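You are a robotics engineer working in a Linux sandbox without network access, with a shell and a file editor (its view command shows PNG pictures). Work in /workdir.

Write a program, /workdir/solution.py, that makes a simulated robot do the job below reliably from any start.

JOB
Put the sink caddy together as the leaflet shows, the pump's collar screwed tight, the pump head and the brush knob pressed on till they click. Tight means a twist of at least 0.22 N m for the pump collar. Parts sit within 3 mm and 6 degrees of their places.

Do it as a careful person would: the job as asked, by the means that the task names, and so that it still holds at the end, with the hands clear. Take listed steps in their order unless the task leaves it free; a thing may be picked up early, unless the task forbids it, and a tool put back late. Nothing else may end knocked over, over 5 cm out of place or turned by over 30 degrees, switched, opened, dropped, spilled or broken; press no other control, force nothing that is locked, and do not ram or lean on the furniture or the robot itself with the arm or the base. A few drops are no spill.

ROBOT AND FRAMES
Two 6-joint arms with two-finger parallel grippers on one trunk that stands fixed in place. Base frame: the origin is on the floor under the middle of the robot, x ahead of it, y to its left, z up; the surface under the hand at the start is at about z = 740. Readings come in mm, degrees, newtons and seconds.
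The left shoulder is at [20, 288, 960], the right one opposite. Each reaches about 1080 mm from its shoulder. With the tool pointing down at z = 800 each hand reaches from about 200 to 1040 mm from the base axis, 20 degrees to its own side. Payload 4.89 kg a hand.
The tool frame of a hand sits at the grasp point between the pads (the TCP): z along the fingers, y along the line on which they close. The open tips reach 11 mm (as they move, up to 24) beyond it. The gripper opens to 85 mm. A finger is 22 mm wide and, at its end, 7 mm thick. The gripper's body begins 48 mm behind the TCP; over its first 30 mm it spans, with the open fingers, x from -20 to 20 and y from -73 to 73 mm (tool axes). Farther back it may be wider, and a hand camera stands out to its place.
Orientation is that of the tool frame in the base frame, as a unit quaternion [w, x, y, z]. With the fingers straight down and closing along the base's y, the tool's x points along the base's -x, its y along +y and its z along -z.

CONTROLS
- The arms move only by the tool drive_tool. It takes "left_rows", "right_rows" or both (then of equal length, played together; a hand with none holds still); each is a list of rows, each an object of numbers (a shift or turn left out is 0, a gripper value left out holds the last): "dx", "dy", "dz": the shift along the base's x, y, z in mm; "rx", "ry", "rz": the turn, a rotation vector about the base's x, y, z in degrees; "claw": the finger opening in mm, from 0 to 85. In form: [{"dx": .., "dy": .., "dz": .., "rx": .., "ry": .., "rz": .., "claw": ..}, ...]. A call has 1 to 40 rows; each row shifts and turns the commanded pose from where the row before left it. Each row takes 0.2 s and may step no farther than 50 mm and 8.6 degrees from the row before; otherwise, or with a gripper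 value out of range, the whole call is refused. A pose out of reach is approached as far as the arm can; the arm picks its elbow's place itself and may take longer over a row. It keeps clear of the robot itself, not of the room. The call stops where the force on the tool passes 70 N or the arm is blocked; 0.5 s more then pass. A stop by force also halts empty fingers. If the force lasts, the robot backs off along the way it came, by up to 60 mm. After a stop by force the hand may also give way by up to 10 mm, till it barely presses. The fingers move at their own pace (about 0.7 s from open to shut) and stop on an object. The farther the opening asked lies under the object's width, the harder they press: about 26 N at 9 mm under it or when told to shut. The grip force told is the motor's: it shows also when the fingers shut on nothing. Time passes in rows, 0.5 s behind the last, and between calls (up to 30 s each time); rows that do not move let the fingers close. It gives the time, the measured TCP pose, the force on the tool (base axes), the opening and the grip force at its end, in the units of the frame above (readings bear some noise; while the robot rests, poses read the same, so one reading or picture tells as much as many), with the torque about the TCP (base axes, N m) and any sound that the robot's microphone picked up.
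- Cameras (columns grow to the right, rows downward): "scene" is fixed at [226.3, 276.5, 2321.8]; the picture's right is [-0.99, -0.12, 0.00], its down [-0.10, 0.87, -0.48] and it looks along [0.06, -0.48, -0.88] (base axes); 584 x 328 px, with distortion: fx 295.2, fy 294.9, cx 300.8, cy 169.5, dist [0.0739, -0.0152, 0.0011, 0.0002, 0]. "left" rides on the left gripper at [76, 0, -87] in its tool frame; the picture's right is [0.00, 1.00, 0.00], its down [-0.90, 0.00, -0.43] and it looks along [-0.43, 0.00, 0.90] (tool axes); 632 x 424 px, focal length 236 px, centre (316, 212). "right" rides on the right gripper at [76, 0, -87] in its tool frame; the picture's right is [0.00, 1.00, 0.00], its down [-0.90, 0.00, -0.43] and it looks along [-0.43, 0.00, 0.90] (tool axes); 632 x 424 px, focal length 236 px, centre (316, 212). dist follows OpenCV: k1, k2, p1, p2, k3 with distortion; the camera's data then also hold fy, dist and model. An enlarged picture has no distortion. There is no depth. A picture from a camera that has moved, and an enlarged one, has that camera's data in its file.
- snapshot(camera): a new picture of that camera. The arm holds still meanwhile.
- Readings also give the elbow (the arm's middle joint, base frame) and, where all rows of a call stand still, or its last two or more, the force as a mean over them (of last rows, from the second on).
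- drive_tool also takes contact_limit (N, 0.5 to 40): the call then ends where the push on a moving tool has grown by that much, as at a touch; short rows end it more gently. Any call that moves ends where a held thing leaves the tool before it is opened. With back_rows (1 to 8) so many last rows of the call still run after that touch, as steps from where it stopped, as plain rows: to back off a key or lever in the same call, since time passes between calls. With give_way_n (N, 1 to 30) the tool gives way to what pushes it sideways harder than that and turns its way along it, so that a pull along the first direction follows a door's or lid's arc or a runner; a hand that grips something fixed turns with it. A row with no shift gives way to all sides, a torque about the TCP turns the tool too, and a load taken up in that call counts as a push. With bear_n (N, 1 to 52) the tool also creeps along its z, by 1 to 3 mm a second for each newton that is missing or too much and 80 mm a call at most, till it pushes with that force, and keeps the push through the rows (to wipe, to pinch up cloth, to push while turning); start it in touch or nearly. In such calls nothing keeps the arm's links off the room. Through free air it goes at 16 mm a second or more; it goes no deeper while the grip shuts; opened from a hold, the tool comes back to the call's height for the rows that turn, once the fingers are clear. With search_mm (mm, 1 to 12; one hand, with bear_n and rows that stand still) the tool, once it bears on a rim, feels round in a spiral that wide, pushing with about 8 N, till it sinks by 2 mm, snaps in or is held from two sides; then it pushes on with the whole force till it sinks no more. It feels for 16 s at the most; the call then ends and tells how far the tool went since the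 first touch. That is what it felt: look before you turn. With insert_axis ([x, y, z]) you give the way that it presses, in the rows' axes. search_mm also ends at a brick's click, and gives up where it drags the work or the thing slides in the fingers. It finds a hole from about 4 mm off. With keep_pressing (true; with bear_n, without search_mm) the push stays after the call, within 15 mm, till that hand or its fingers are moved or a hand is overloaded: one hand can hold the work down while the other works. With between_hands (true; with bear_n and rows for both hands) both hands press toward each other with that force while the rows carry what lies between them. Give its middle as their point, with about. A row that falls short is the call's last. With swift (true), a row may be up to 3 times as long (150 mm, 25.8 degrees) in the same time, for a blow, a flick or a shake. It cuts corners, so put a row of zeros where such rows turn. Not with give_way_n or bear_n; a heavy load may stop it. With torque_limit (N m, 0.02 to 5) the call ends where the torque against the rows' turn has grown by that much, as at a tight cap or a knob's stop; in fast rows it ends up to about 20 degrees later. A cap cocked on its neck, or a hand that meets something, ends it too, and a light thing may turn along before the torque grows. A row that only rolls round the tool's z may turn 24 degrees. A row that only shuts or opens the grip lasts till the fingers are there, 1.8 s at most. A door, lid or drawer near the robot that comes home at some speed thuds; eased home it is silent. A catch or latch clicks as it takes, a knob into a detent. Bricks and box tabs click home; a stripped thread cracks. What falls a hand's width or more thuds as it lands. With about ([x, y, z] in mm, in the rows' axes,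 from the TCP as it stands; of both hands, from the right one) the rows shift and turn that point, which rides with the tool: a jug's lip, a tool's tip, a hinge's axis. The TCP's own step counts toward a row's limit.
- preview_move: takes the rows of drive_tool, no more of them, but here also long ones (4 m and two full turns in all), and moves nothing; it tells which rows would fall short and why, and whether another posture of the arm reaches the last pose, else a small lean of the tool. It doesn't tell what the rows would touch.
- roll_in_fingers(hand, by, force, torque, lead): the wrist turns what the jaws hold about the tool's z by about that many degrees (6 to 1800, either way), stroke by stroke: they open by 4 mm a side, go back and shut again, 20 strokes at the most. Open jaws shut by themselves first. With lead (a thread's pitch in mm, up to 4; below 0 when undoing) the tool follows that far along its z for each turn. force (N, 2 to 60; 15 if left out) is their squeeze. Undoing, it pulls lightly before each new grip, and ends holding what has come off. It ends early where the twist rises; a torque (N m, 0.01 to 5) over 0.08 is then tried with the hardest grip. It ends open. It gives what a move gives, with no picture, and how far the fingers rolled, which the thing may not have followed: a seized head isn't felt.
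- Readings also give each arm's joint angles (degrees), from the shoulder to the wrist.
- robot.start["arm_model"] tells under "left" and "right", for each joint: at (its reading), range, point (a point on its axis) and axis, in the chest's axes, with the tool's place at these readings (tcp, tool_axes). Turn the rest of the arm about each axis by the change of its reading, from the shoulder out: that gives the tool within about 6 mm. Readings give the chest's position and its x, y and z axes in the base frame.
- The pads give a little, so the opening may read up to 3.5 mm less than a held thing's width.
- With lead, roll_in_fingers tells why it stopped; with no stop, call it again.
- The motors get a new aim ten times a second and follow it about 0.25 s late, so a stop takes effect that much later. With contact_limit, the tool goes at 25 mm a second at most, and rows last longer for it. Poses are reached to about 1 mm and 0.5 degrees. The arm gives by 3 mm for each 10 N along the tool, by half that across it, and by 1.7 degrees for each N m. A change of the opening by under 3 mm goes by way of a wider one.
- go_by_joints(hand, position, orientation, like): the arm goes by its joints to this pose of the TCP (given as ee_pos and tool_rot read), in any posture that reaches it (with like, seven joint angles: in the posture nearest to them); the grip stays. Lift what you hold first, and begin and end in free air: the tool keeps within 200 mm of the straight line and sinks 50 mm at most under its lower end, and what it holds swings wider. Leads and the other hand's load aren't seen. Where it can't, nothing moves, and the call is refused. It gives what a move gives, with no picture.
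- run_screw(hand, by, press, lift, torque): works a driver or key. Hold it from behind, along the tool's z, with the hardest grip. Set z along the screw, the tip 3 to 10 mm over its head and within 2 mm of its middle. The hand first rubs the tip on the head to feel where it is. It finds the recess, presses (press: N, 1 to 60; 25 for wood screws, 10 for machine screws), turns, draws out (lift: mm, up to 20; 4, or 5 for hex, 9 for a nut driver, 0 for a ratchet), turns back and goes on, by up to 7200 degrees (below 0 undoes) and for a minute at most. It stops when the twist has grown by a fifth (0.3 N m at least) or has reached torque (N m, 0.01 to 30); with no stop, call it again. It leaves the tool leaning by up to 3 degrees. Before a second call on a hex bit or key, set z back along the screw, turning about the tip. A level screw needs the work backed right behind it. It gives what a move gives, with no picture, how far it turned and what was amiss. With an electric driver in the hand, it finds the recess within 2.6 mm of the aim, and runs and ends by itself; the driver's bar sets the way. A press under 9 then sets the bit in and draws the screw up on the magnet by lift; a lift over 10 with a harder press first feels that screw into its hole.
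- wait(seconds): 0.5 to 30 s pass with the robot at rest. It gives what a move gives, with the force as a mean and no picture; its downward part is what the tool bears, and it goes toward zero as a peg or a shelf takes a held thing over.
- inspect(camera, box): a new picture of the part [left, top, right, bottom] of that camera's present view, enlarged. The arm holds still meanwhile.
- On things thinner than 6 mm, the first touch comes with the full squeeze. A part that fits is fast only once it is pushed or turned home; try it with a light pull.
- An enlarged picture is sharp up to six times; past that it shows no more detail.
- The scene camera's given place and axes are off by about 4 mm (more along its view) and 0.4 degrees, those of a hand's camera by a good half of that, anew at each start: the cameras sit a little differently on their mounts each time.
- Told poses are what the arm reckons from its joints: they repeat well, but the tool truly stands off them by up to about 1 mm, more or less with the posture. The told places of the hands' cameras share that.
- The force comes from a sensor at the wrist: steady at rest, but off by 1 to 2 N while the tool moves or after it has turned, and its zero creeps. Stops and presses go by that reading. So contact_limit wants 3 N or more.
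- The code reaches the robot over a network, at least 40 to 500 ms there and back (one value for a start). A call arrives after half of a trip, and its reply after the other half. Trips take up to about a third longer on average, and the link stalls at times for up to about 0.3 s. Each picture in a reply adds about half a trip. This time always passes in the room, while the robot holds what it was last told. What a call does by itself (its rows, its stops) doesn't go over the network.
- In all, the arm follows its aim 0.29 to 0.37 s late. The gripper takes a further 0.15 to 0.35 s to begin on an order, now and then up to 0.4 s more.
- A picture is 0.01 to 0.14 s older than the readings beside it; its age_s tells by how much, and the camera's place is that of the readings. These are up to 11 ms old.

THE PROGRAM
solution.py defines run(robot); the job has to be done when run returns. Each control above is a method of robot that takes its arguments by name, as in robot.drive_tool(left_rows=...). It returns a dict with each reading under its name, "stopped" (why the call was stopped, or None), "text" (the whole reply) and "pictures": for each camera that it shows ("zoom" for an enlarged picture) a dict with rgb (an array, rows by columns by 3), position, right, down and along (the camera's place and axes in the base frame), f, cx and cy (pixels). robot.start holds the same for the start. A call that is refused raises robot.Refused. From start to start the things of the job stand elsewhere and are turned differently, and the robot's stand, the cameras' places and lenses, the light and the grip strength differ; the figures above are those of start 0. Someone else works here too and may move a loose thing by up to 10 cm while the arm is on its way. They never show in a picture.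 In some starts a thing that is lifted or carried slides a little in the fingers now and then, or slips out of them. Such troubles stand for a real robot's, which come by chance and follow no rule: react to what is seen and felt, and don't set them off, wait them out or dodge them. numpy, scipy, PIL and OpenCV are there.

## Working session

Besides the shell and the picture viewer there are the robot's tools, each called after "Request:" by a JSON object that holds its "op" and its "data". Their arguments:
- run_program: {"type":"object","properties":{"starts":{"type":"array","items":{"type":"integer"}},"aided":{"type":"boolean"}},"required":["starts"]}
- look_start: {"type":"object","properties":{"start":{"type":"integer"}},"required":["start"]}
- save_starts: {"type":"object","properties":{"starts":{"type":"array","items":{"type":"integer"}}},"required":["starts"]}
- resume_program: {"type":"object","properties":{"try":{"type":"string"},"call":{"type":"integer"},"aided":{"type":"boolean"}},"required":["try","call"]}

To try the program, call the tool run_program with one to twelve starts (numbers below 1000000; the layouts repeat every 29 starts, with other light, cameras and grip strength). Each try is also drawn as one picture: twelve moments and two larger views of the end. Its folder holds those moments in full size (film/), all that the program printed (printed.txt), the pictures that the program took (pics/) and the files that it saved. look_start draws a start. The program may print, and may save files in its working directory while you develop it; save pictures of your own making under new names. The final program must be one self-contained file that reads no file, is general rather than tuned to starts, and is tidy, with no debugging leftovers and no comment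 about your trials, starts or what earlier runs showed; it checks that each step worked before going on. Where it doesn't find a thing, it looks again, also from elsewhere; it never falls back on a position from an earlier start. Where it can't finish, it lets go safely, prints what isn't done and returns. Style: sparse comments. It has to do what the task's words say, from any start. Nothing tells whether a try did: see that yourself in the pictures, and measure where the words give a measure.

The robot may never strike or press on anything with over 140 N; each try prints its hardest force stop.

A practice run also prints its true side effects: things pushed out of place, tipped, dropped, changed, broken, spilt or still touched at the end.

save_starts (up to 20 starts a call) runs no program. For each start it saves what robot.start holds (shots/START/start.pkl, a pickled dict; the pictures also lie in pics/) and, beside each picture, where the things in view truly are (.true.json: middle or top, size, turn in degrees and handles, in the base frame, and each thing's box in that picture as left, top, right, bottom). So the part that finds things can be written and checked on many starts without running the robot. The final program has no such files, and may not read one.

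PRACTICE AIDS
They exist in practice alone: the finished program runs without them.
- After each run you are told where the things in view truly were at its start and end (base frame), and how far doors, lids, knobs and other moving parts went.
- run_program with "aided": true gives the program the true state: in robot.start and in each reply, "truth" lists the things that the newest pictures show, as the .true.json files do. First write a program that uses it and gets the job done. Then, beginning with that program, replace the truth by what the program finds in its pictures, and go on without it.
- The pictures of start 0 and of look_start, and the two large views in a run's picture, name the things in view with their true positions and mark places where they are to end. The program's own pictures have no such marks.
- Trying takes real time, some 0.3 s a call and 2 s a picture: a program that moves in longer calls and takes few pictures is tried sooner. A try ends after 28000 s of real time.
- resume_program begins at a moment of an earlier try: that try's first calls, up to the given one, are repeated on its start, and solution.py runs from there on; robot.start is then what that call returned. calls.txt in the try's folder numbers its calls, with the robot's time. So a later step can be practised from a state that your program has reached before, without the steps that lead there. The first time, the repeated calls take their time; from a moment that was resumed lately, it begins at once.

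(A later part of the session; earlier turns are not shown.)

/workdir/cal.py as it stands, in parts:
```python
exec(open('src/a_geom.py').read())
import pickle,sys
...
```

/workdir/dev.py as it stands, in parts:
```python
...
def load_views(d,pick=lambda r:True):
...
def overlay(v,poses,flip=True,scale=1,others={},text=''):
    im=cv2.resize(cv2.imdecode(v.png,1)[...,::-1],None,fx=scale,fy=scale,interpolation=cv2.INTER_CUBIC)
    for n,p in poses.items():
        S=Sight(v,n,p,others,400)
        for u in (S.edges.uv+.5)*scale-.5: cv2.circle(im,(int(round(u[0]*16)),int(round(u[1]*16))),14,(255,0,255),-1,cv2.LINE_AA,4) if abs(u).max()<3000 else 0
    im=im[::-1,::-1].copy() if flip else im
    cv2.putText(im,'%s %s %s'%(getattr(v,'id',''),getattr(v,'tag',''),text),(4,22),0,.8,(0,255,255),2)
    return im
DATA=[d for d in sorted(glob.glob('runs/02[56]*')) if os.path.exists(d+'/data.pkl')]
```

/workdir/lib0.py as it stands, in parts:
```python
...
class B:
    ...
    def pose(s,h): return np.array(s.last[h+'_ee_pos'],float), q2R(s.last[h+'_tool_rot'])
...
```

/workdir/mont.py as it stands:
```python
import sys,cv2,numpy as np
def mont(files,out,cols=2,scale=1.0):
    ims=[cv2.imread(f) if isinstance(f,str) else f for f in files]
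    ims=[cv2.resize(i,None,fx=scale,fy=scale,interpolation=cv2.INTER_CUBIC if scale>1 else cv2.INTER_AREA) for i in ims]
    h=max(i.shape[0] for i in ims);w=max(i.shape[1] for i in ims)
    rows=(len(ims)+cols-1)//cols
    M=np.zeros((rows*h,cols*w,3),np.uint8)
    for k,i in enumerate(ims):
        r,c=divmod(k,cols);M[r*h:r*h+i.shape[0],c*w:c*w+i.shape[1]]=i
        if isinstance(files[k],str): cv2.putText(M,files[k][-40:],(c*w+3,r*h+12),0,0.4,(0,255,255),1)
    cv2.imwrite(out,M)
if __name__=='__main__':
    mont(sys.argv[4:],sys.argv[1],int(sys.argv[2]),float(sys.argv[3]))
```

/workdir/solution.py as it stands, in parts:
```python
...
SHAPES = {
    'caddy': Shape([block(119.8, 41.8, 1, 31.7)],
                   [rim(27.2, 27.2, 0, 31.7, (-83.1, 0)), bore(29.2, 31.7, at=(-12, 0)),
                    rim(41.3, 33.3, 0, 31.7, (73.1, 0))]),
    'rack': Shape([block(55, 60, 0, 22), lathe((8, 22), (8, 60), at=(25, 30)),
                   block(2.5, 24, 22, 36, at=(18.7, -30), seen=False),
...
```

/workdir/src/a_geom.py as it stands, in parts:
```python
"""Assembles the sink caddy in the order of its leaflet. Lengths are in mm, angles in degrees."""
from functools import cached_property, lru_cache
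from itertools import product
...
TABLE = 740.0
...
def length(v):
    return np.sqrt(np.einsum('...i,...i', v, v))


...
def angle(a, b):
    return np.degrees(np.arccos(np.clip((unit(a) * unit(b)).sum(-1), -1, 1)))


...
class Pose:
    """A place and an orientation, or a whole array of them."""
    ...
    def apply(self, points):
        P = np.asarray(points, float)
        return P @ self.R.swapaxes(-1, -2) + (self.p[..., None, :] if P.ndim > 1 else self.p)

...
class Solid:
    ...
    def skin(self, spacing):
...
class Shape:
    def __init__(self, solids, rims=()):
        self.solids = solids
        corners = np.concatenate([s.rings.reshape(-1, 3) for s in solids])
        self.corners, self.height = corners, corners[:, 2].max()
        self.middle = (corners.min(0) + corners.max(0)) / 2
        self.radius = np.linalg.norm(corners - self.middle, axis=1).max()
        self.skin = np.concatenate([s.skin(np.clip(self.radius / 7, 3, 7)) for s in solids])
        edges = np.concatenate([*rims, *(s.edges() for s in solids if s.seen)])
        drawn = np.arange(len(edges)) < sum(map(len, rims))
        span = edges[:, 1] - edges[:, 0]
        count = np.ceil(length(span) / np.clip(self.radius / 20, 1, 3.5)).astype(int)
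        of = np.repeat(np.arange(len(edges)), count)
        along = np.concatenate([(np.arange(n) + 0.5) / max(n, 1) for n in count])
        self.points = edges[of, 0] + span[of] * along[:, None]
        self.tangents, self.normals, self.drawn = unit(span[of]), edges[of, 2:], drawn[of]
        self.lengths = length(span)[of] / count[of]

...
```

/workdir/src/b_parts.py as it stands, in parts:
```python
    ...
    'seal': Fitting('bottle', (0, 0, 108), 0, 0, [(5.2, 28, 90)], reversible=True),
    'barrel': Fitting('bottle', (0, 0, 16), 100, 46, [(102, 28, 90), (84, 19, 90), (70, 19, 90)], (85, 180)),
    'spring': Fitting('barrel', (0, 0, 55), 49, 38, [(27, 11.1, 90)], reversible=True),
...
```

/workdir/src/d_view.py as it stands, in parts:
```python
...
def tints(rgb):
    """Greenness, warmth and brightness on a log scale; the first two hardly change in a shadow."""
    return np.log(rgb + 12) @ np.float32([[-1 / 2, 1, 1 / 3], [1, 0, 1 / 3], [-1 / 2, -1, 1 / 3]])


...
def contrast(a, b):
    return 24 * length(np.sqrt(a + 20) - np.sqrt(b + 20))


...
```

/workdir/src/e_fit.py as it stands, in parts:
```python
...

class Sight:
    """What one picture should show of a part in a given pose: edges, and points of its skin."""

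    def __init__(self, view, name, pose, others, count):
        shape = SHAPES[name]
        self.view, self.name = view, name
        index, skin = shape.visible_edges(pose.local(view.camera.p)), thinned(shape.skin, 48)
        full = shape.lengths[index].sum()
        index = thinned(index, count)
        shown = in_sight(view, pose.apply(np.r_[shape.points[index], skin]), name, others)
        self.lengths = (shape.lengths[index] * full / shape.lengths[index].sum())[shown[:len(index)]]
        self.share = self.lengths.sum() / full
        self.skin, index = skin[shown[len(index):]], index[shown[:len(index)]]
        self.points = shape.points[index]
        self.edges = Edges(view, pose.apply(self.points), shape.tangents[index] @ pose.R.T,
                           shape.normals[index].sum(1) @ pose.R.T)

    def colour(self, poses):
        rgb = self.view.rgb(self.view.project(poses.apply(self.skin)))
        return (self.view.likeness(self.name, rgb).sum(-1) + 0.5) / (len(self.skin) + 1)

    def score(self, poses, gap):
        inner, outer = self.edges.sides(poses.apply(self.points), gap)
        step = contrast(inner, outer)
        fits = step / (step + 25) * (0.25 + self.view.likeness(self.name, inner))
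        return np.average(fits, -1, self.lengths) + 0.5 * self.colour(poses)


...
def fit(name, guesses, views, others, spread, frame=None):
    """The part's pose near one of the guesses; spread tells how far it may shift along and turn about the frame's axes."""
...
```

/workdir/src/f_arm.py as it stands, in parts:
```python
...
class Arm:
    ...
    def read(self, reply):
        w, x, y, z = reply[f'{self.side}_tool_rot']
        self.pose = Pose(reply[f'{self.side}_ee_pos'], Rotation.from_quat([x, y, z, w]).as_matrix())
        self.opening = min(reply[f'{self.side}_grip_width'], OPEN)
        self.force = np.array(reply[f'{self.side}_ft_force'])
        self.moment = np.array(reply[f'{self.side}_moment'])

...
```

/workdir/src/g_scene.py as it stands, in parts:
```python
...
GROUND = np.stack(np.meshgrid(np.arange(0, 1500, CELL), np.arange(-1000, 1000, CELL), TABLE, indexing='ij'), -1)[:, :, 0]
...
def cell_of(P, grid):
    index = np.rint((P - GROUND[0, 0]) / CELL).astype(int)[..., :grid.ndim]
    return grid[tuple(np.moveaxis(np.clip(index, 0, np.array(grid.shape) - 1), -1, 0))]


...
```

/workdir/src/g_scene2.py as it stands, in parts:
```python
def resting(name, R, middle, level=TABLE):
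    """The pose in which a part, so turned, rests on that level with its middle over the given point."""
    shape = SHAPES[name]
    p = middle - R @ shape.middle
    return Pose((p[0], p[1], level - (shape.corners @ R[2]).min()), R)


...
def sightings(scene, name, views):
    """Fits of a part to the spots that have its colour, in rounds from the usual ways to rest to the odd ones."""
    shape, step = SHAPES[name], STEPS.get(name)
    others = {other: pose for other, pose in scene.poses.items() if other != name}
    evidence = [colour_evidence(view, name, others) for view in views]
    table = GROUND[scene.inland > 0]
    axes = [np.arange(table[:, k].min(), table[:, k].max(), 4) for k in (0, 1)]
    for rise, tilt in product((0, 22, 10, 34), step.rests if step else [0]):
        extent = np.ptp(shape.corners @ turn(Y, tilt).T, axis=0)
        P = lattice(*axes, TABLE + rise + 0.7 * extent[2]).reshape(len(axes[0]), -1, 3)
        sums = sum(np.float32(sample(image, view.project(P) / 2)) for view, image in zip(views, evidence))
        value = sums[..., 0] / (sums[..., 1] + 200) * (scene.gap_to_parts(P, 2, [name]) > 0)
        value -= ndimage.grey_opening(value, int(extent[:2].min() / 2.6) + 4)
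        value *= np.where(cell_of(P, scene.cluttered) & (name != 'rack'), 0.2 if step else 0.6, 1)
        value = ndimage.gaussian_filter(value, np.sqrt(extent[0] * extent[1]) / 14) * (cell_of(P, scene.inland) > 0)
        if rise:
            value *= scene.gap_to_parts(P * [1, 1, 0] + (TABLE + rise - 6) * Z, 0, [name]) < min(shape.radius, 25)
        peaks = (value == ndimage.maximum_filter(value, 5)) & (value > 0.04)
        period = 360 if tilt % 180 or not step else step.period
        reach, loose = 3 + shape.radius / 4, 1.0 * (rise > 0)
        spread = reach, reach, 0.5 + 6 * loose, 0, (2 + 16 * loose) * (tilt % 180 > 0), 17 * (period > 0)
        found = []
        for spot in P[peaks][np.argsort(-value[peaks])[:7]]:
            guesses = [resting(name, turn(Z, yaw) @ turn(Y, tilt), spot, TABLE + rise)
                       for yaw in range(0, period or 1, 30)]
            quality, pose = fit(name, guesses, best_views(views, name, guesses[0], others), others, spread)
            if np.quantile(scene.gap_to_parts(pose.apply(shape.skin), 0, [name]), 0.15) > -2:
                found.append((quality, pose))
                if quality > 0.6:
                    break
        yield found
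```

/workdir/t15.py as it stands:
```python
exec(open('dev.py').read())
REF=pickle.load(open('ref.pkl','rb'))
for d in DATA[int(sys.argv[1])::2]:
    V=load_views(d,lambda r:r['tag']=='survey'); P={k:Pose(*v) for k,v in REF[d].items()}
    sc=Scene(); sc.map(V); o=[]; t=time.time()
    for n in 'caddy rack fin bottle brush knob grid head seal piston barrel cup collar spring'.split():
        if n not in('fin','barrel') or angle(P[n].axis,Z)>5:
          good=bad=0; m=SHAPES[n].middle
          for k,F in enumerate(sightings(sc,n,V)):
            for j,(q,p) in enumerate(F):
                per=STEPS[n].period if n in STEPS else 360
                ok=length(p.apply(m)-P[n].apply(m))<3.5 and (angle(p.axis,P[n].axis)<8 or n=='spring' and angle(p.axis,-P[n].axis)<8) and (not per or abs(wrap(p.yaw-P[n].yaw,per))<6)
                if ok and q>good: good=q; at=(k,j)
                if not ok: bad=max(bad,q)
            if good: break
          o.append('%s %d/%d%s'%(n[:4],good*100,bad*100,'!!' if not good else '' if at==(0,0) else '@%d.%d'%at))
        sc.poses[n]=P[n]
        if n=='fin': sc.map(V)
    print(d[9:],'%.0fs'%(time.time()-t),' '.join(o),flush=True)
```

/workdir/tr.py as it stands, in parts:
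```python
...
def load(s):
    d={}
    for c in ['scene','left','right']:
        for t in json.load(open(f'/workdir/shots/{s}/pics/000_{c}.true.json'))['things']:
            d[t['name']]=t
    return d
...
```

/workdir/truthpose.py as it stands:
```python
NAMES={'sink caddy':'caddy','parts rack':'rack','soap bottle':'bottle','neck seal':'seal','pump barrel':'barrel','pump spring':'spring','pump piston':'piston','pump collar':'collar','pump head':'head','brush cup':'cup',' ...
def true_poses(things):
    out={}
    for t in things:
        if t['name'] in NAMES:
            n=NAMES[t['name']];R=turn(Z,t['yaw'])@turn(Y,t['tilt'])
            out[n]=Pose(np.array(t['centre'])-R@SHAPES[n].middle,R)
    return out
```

View /workdir/view/a.png

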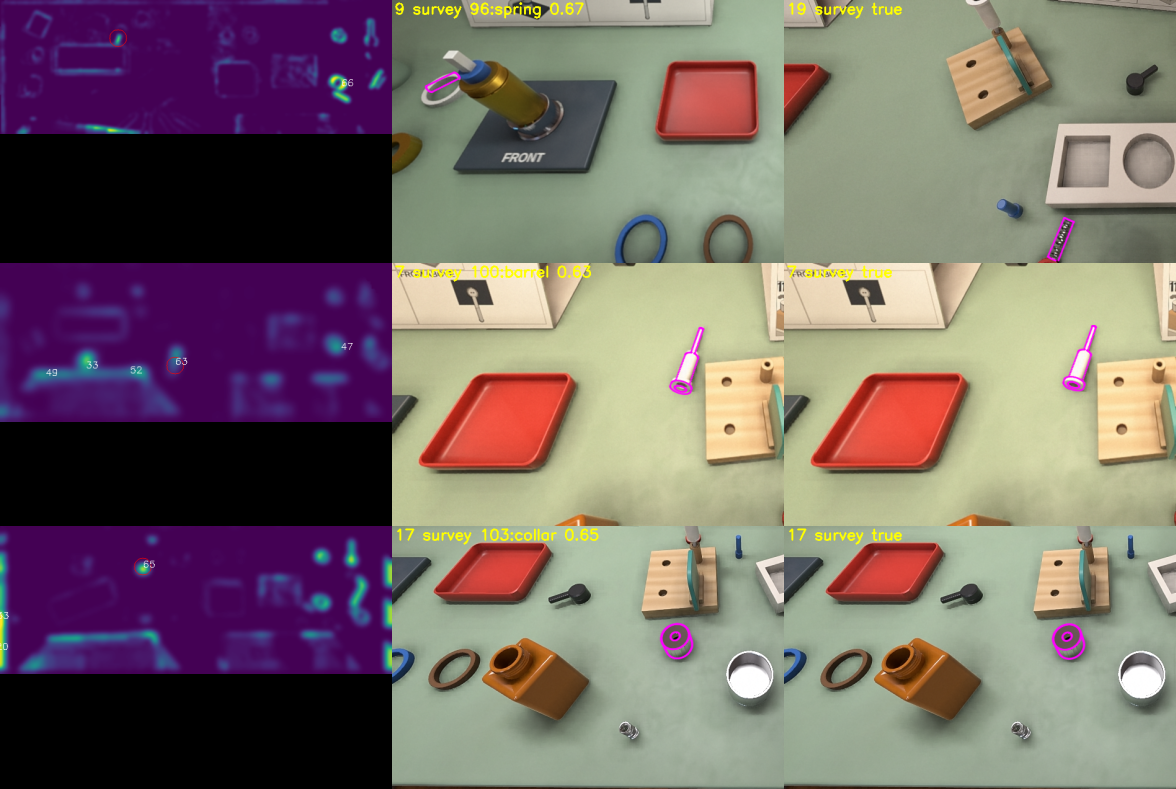

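```bash
cd /workdir && python - <<'E'
s=open('src/a_geom.py').read()
s=s.replace("        edges = np.concatenate([*rims","        self.bulk = self.skin.mean(0)\n        edges = np.concatenate([*rims")
open('src/a_geom.py','w').write(s)
s=open('src/g_scene2.py').read()
s=s.replace("p = middle - R @ shape.middle","p = middle - R @ shape.bulk")
s=s.replace("(cell_of(P, scene.inland) > 0)\n","(cell_of(P, scene.inland) > 12)\n        value /= 1 + (length(P - kit) / 480) ** 6\n")
s=s.replace("    table = GROUND[scene.inland > 0]\n","    table, kit = GROUND[scene.inland > 0], np.mean([(780, 0, TABLE)] + [pose.p for pose in others.values()], 0)\n")
s=s.replace("""                found.append((quality, pose))
                if quality > 0.6:""","""                found.append((quality - max(length(pose.p - kit) - 550, 0) / 1000, pose))
                if found[-1][0] > 0.62:""")
open('src/g_scene2.py','w').write(s)
s=open('src/b_parts.py').read()
s=s.replace("(85, 180))","(84, 180))")
open('src/b_parts.py','w').write(s)
E
cat > t17.py <<'E'
exec(open('dev.py').read())
REF=pickle.load(open('ref.pkl','rb'))
ims=[]
for d in DATA[:8]:
    v=load_views(d,lambda r:r['tag']=='spring')[1]; ims.append(overlay(v,{},scale=1.5)[70:570,230:730])
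mont(ims,'view/a.png',4,.9)
E
python t17.py
```

```text
(no output)
```

View /workdir/view/a.png

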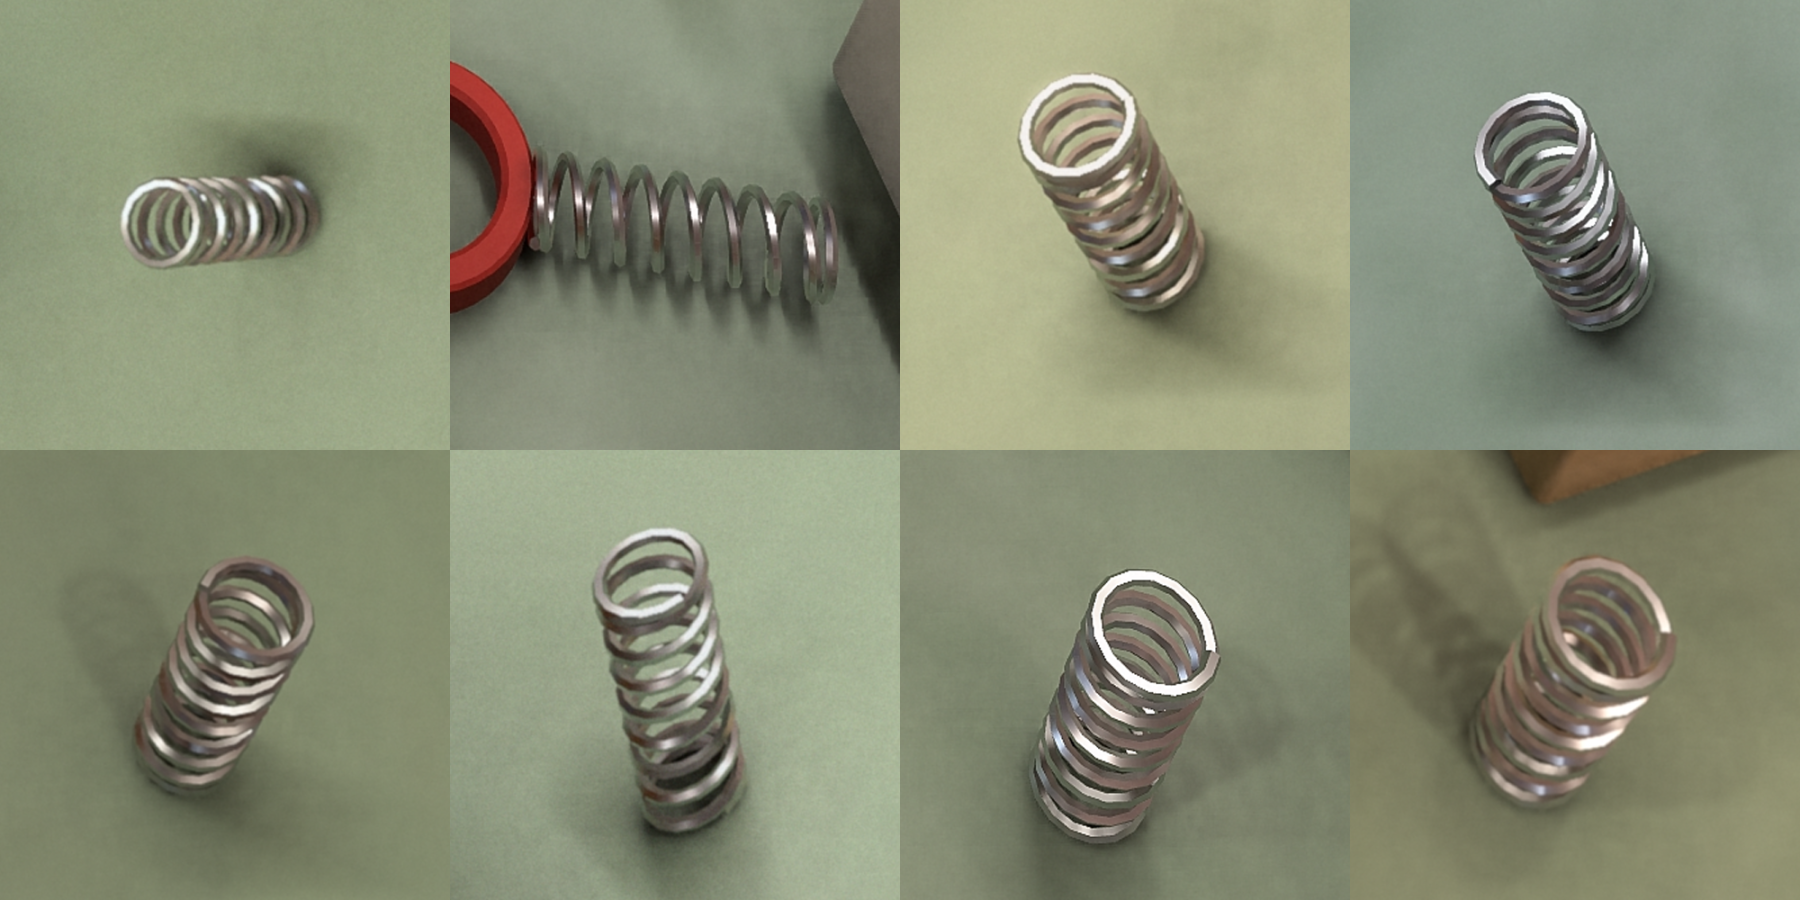

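```bash
cd /workdir && python - <<'E'
s=open('src/e_fit.py').read()
s=s.replace("class Sight:",'''@lru_cache(8)
def wiry(view, size):
    """The view, repainted white where it has detail finer than size pixels: a coil then looks solid."""
    disc = cv2.getStructuringElement(cv2.MORPH_ELLIPSE, (size, size))
    high, low = (cv2.morphologyEx(view.image, way, disc) / np.float32(256) for way in (cv2.MORPH_CLOSE, cv2.MORPH_OPEN))
    detail = contrast(high, low)
    detail = cv2.GaussianBlur(np.clip((detail - 1.5 * np.median(detail)) / 60, 0, 1), (0, 0), size / 25)
    painted = copy(view)
    painted.image = np.uint16(256 * ([100, 112, 100] + detail[..., None] * [60, 48, 60]))
    painted.reference = tints(np.float32([100, 112, 100]))
    return painted


class Sight:''')
s=s.replace("""        self.view, self.name = view, name
""","""        if name == 'spring':
            view = wiry(view, int(5.5 * view.f / length(pose.apply(shape.middle) - view.camera.p)) | 1)
        self.view, self.name = view, name
""")
open('src/e_fit.py','w').write(s)
s=open('src/a_geom.py').read()
s=s.replace("from functools","from copy import copy\nfrom functools")
open('src/a_geom.py','w').write(s)
E
cat > t17.py <<'E'
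exec(open('dev.py').read())
REF=pickle.load(open('ref.pkl','rb'))
ims=[]; n='spring'
for d in DATA:
    vs=load_views(d,lambda r:r['tag']=='spring'); P={k:Pose(*v) for k,v in REF[d].items()}; ly=angle(P[n].axis,Z)>5; t=time.time()
    q,p=fit(n,[P[n]+np.array([2,-2,1])],vs,P,(4,4,3,0,0,10*ly)); print(round(q,2),p.apply(SHAPES[n].middle)-vs[0].truth[n]['centre'],P[n].apply(SHAPES[n].middle)-vs[0].truth[n]['centre'],round(time.time()-t,2))
    v=vs[1]; S=Sight(v,n,p,P,9); v.png=cv2.imencode('.png',np.uint8(S.view.image/256))[1]
    ims.append(overlay(v,{n:p},scale=1.5)[70:570,230:730])
mont(ims[:4],'view/a.png',4,.7)
E
python t17.py; export OMP_NUM_THREADS=1 OPENBLAS_NUM_THREADS=1; python t15.py 0 & python t15.py 1; wait
```

```text
0.74 [ 0.14  0.09 -0.17] [ 0.18  0.07 -0.59] 0.19
0.27 [ 0.84 -1.63 -0.73] [ 0.54 -0.67 -1.73] 0.19
0.69 [-0.69  0.64 -0.25] [-0.62  0.64  2.13] 0.24
0.68 [ 1.33  0.36 -0.26] [1.34 0.38 0.21] 0.44
0.7 [-0.8  -0.19 -1.04] [-0.75 -0.2  -1.39] 0.25
0.69 [-0.64 -0.08 -1.08] [-0.48 -0.09 -2.21] 0.22
0.69 [-1.53 -1.86 -0.47] [-1.57 -1.96  0.14] 0.25
0.54 [-0.52 -0.34 -1.99] [-0.56 -0.4  -0.06] 0.35
0.67 [-0.22  0.07 -1.28] [-0.28  0.05 -0.25] 0.25
start96 6s cadd 93/0 rack 79/0 bott 82/0 brus 76/0 knob 87/0 grid 88/0 head 89/0 seal 85/0 pist 87/0 cup 68/0 coll 69/56@0.1 spri 67/55@1.2
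start93 8s cadd 92/0 rack 0/40!! bott 77/0 brus 70/0 knob 80/0 grid 85/0 head 82/0 seal 82/0 pist 85/0 cup 69/0 coll 66/0 spri 70/35@0.1
start103 5s cadd 91/0 rack 71/0 bott 79/0 brus 75/0 knob 89/0 grid 89/0 head 85/38@0.1 seal 74/0 pist 88/0 cup 72/0 coll 65/0 spri 87/34@0.1
start100 7s cadd 90/0 rack 78/0 bott 81/0 brus 73/0 knob 83/0 grid 85/0 head 82/0 seal 79/0 pist 86/0 barr 81/55@0.2 cup 64/0 coll 60/52 spri 77/19@0.1
start109 5s cadd 74/0 rack 64/0 bott 76/0 brus 64/0 knob 67/0 grid 72/0 head 68/0 seal 77/0 pist 70/0 cup 63/0 coll 53/39 spri 69/0
start108 6s cadd 92/0 rack 74/0 bott 79/0 brus 67/0 knob 82/0 grid 83/0 head 85/0 seal 55/0 pist 85/70@2.0 cup 66/0 coll 68/0 spri 80/0
start98 6s cadd 80/0 rack 73/0 bott 75/0 brus 72/0 knob 78/0 grid 84/0 head 79/0 seal 66/0 pist 78/39@1.0 cup 69/0 coll 67/0 spri 72/15@0.1
start89 8s cadd 85/0 rack 72/0 bott 82/0 brus 71/0 knob 78/0 grid 88/0 head 82/0 seal 83/0 pist 84/0 barr 85/57@2.0 cup 72/0 coll 75/0 spri 77/28@0.1
start99 12s cadd 82/0 rack 69/0 bott 64/0 brus 57/26 knob 64/0 grid 76/0 head 74/0 seal 80/0 pist 84/0 barr 73/44@2.0 cup 58/39 coll 48/42 spri 62/0
```

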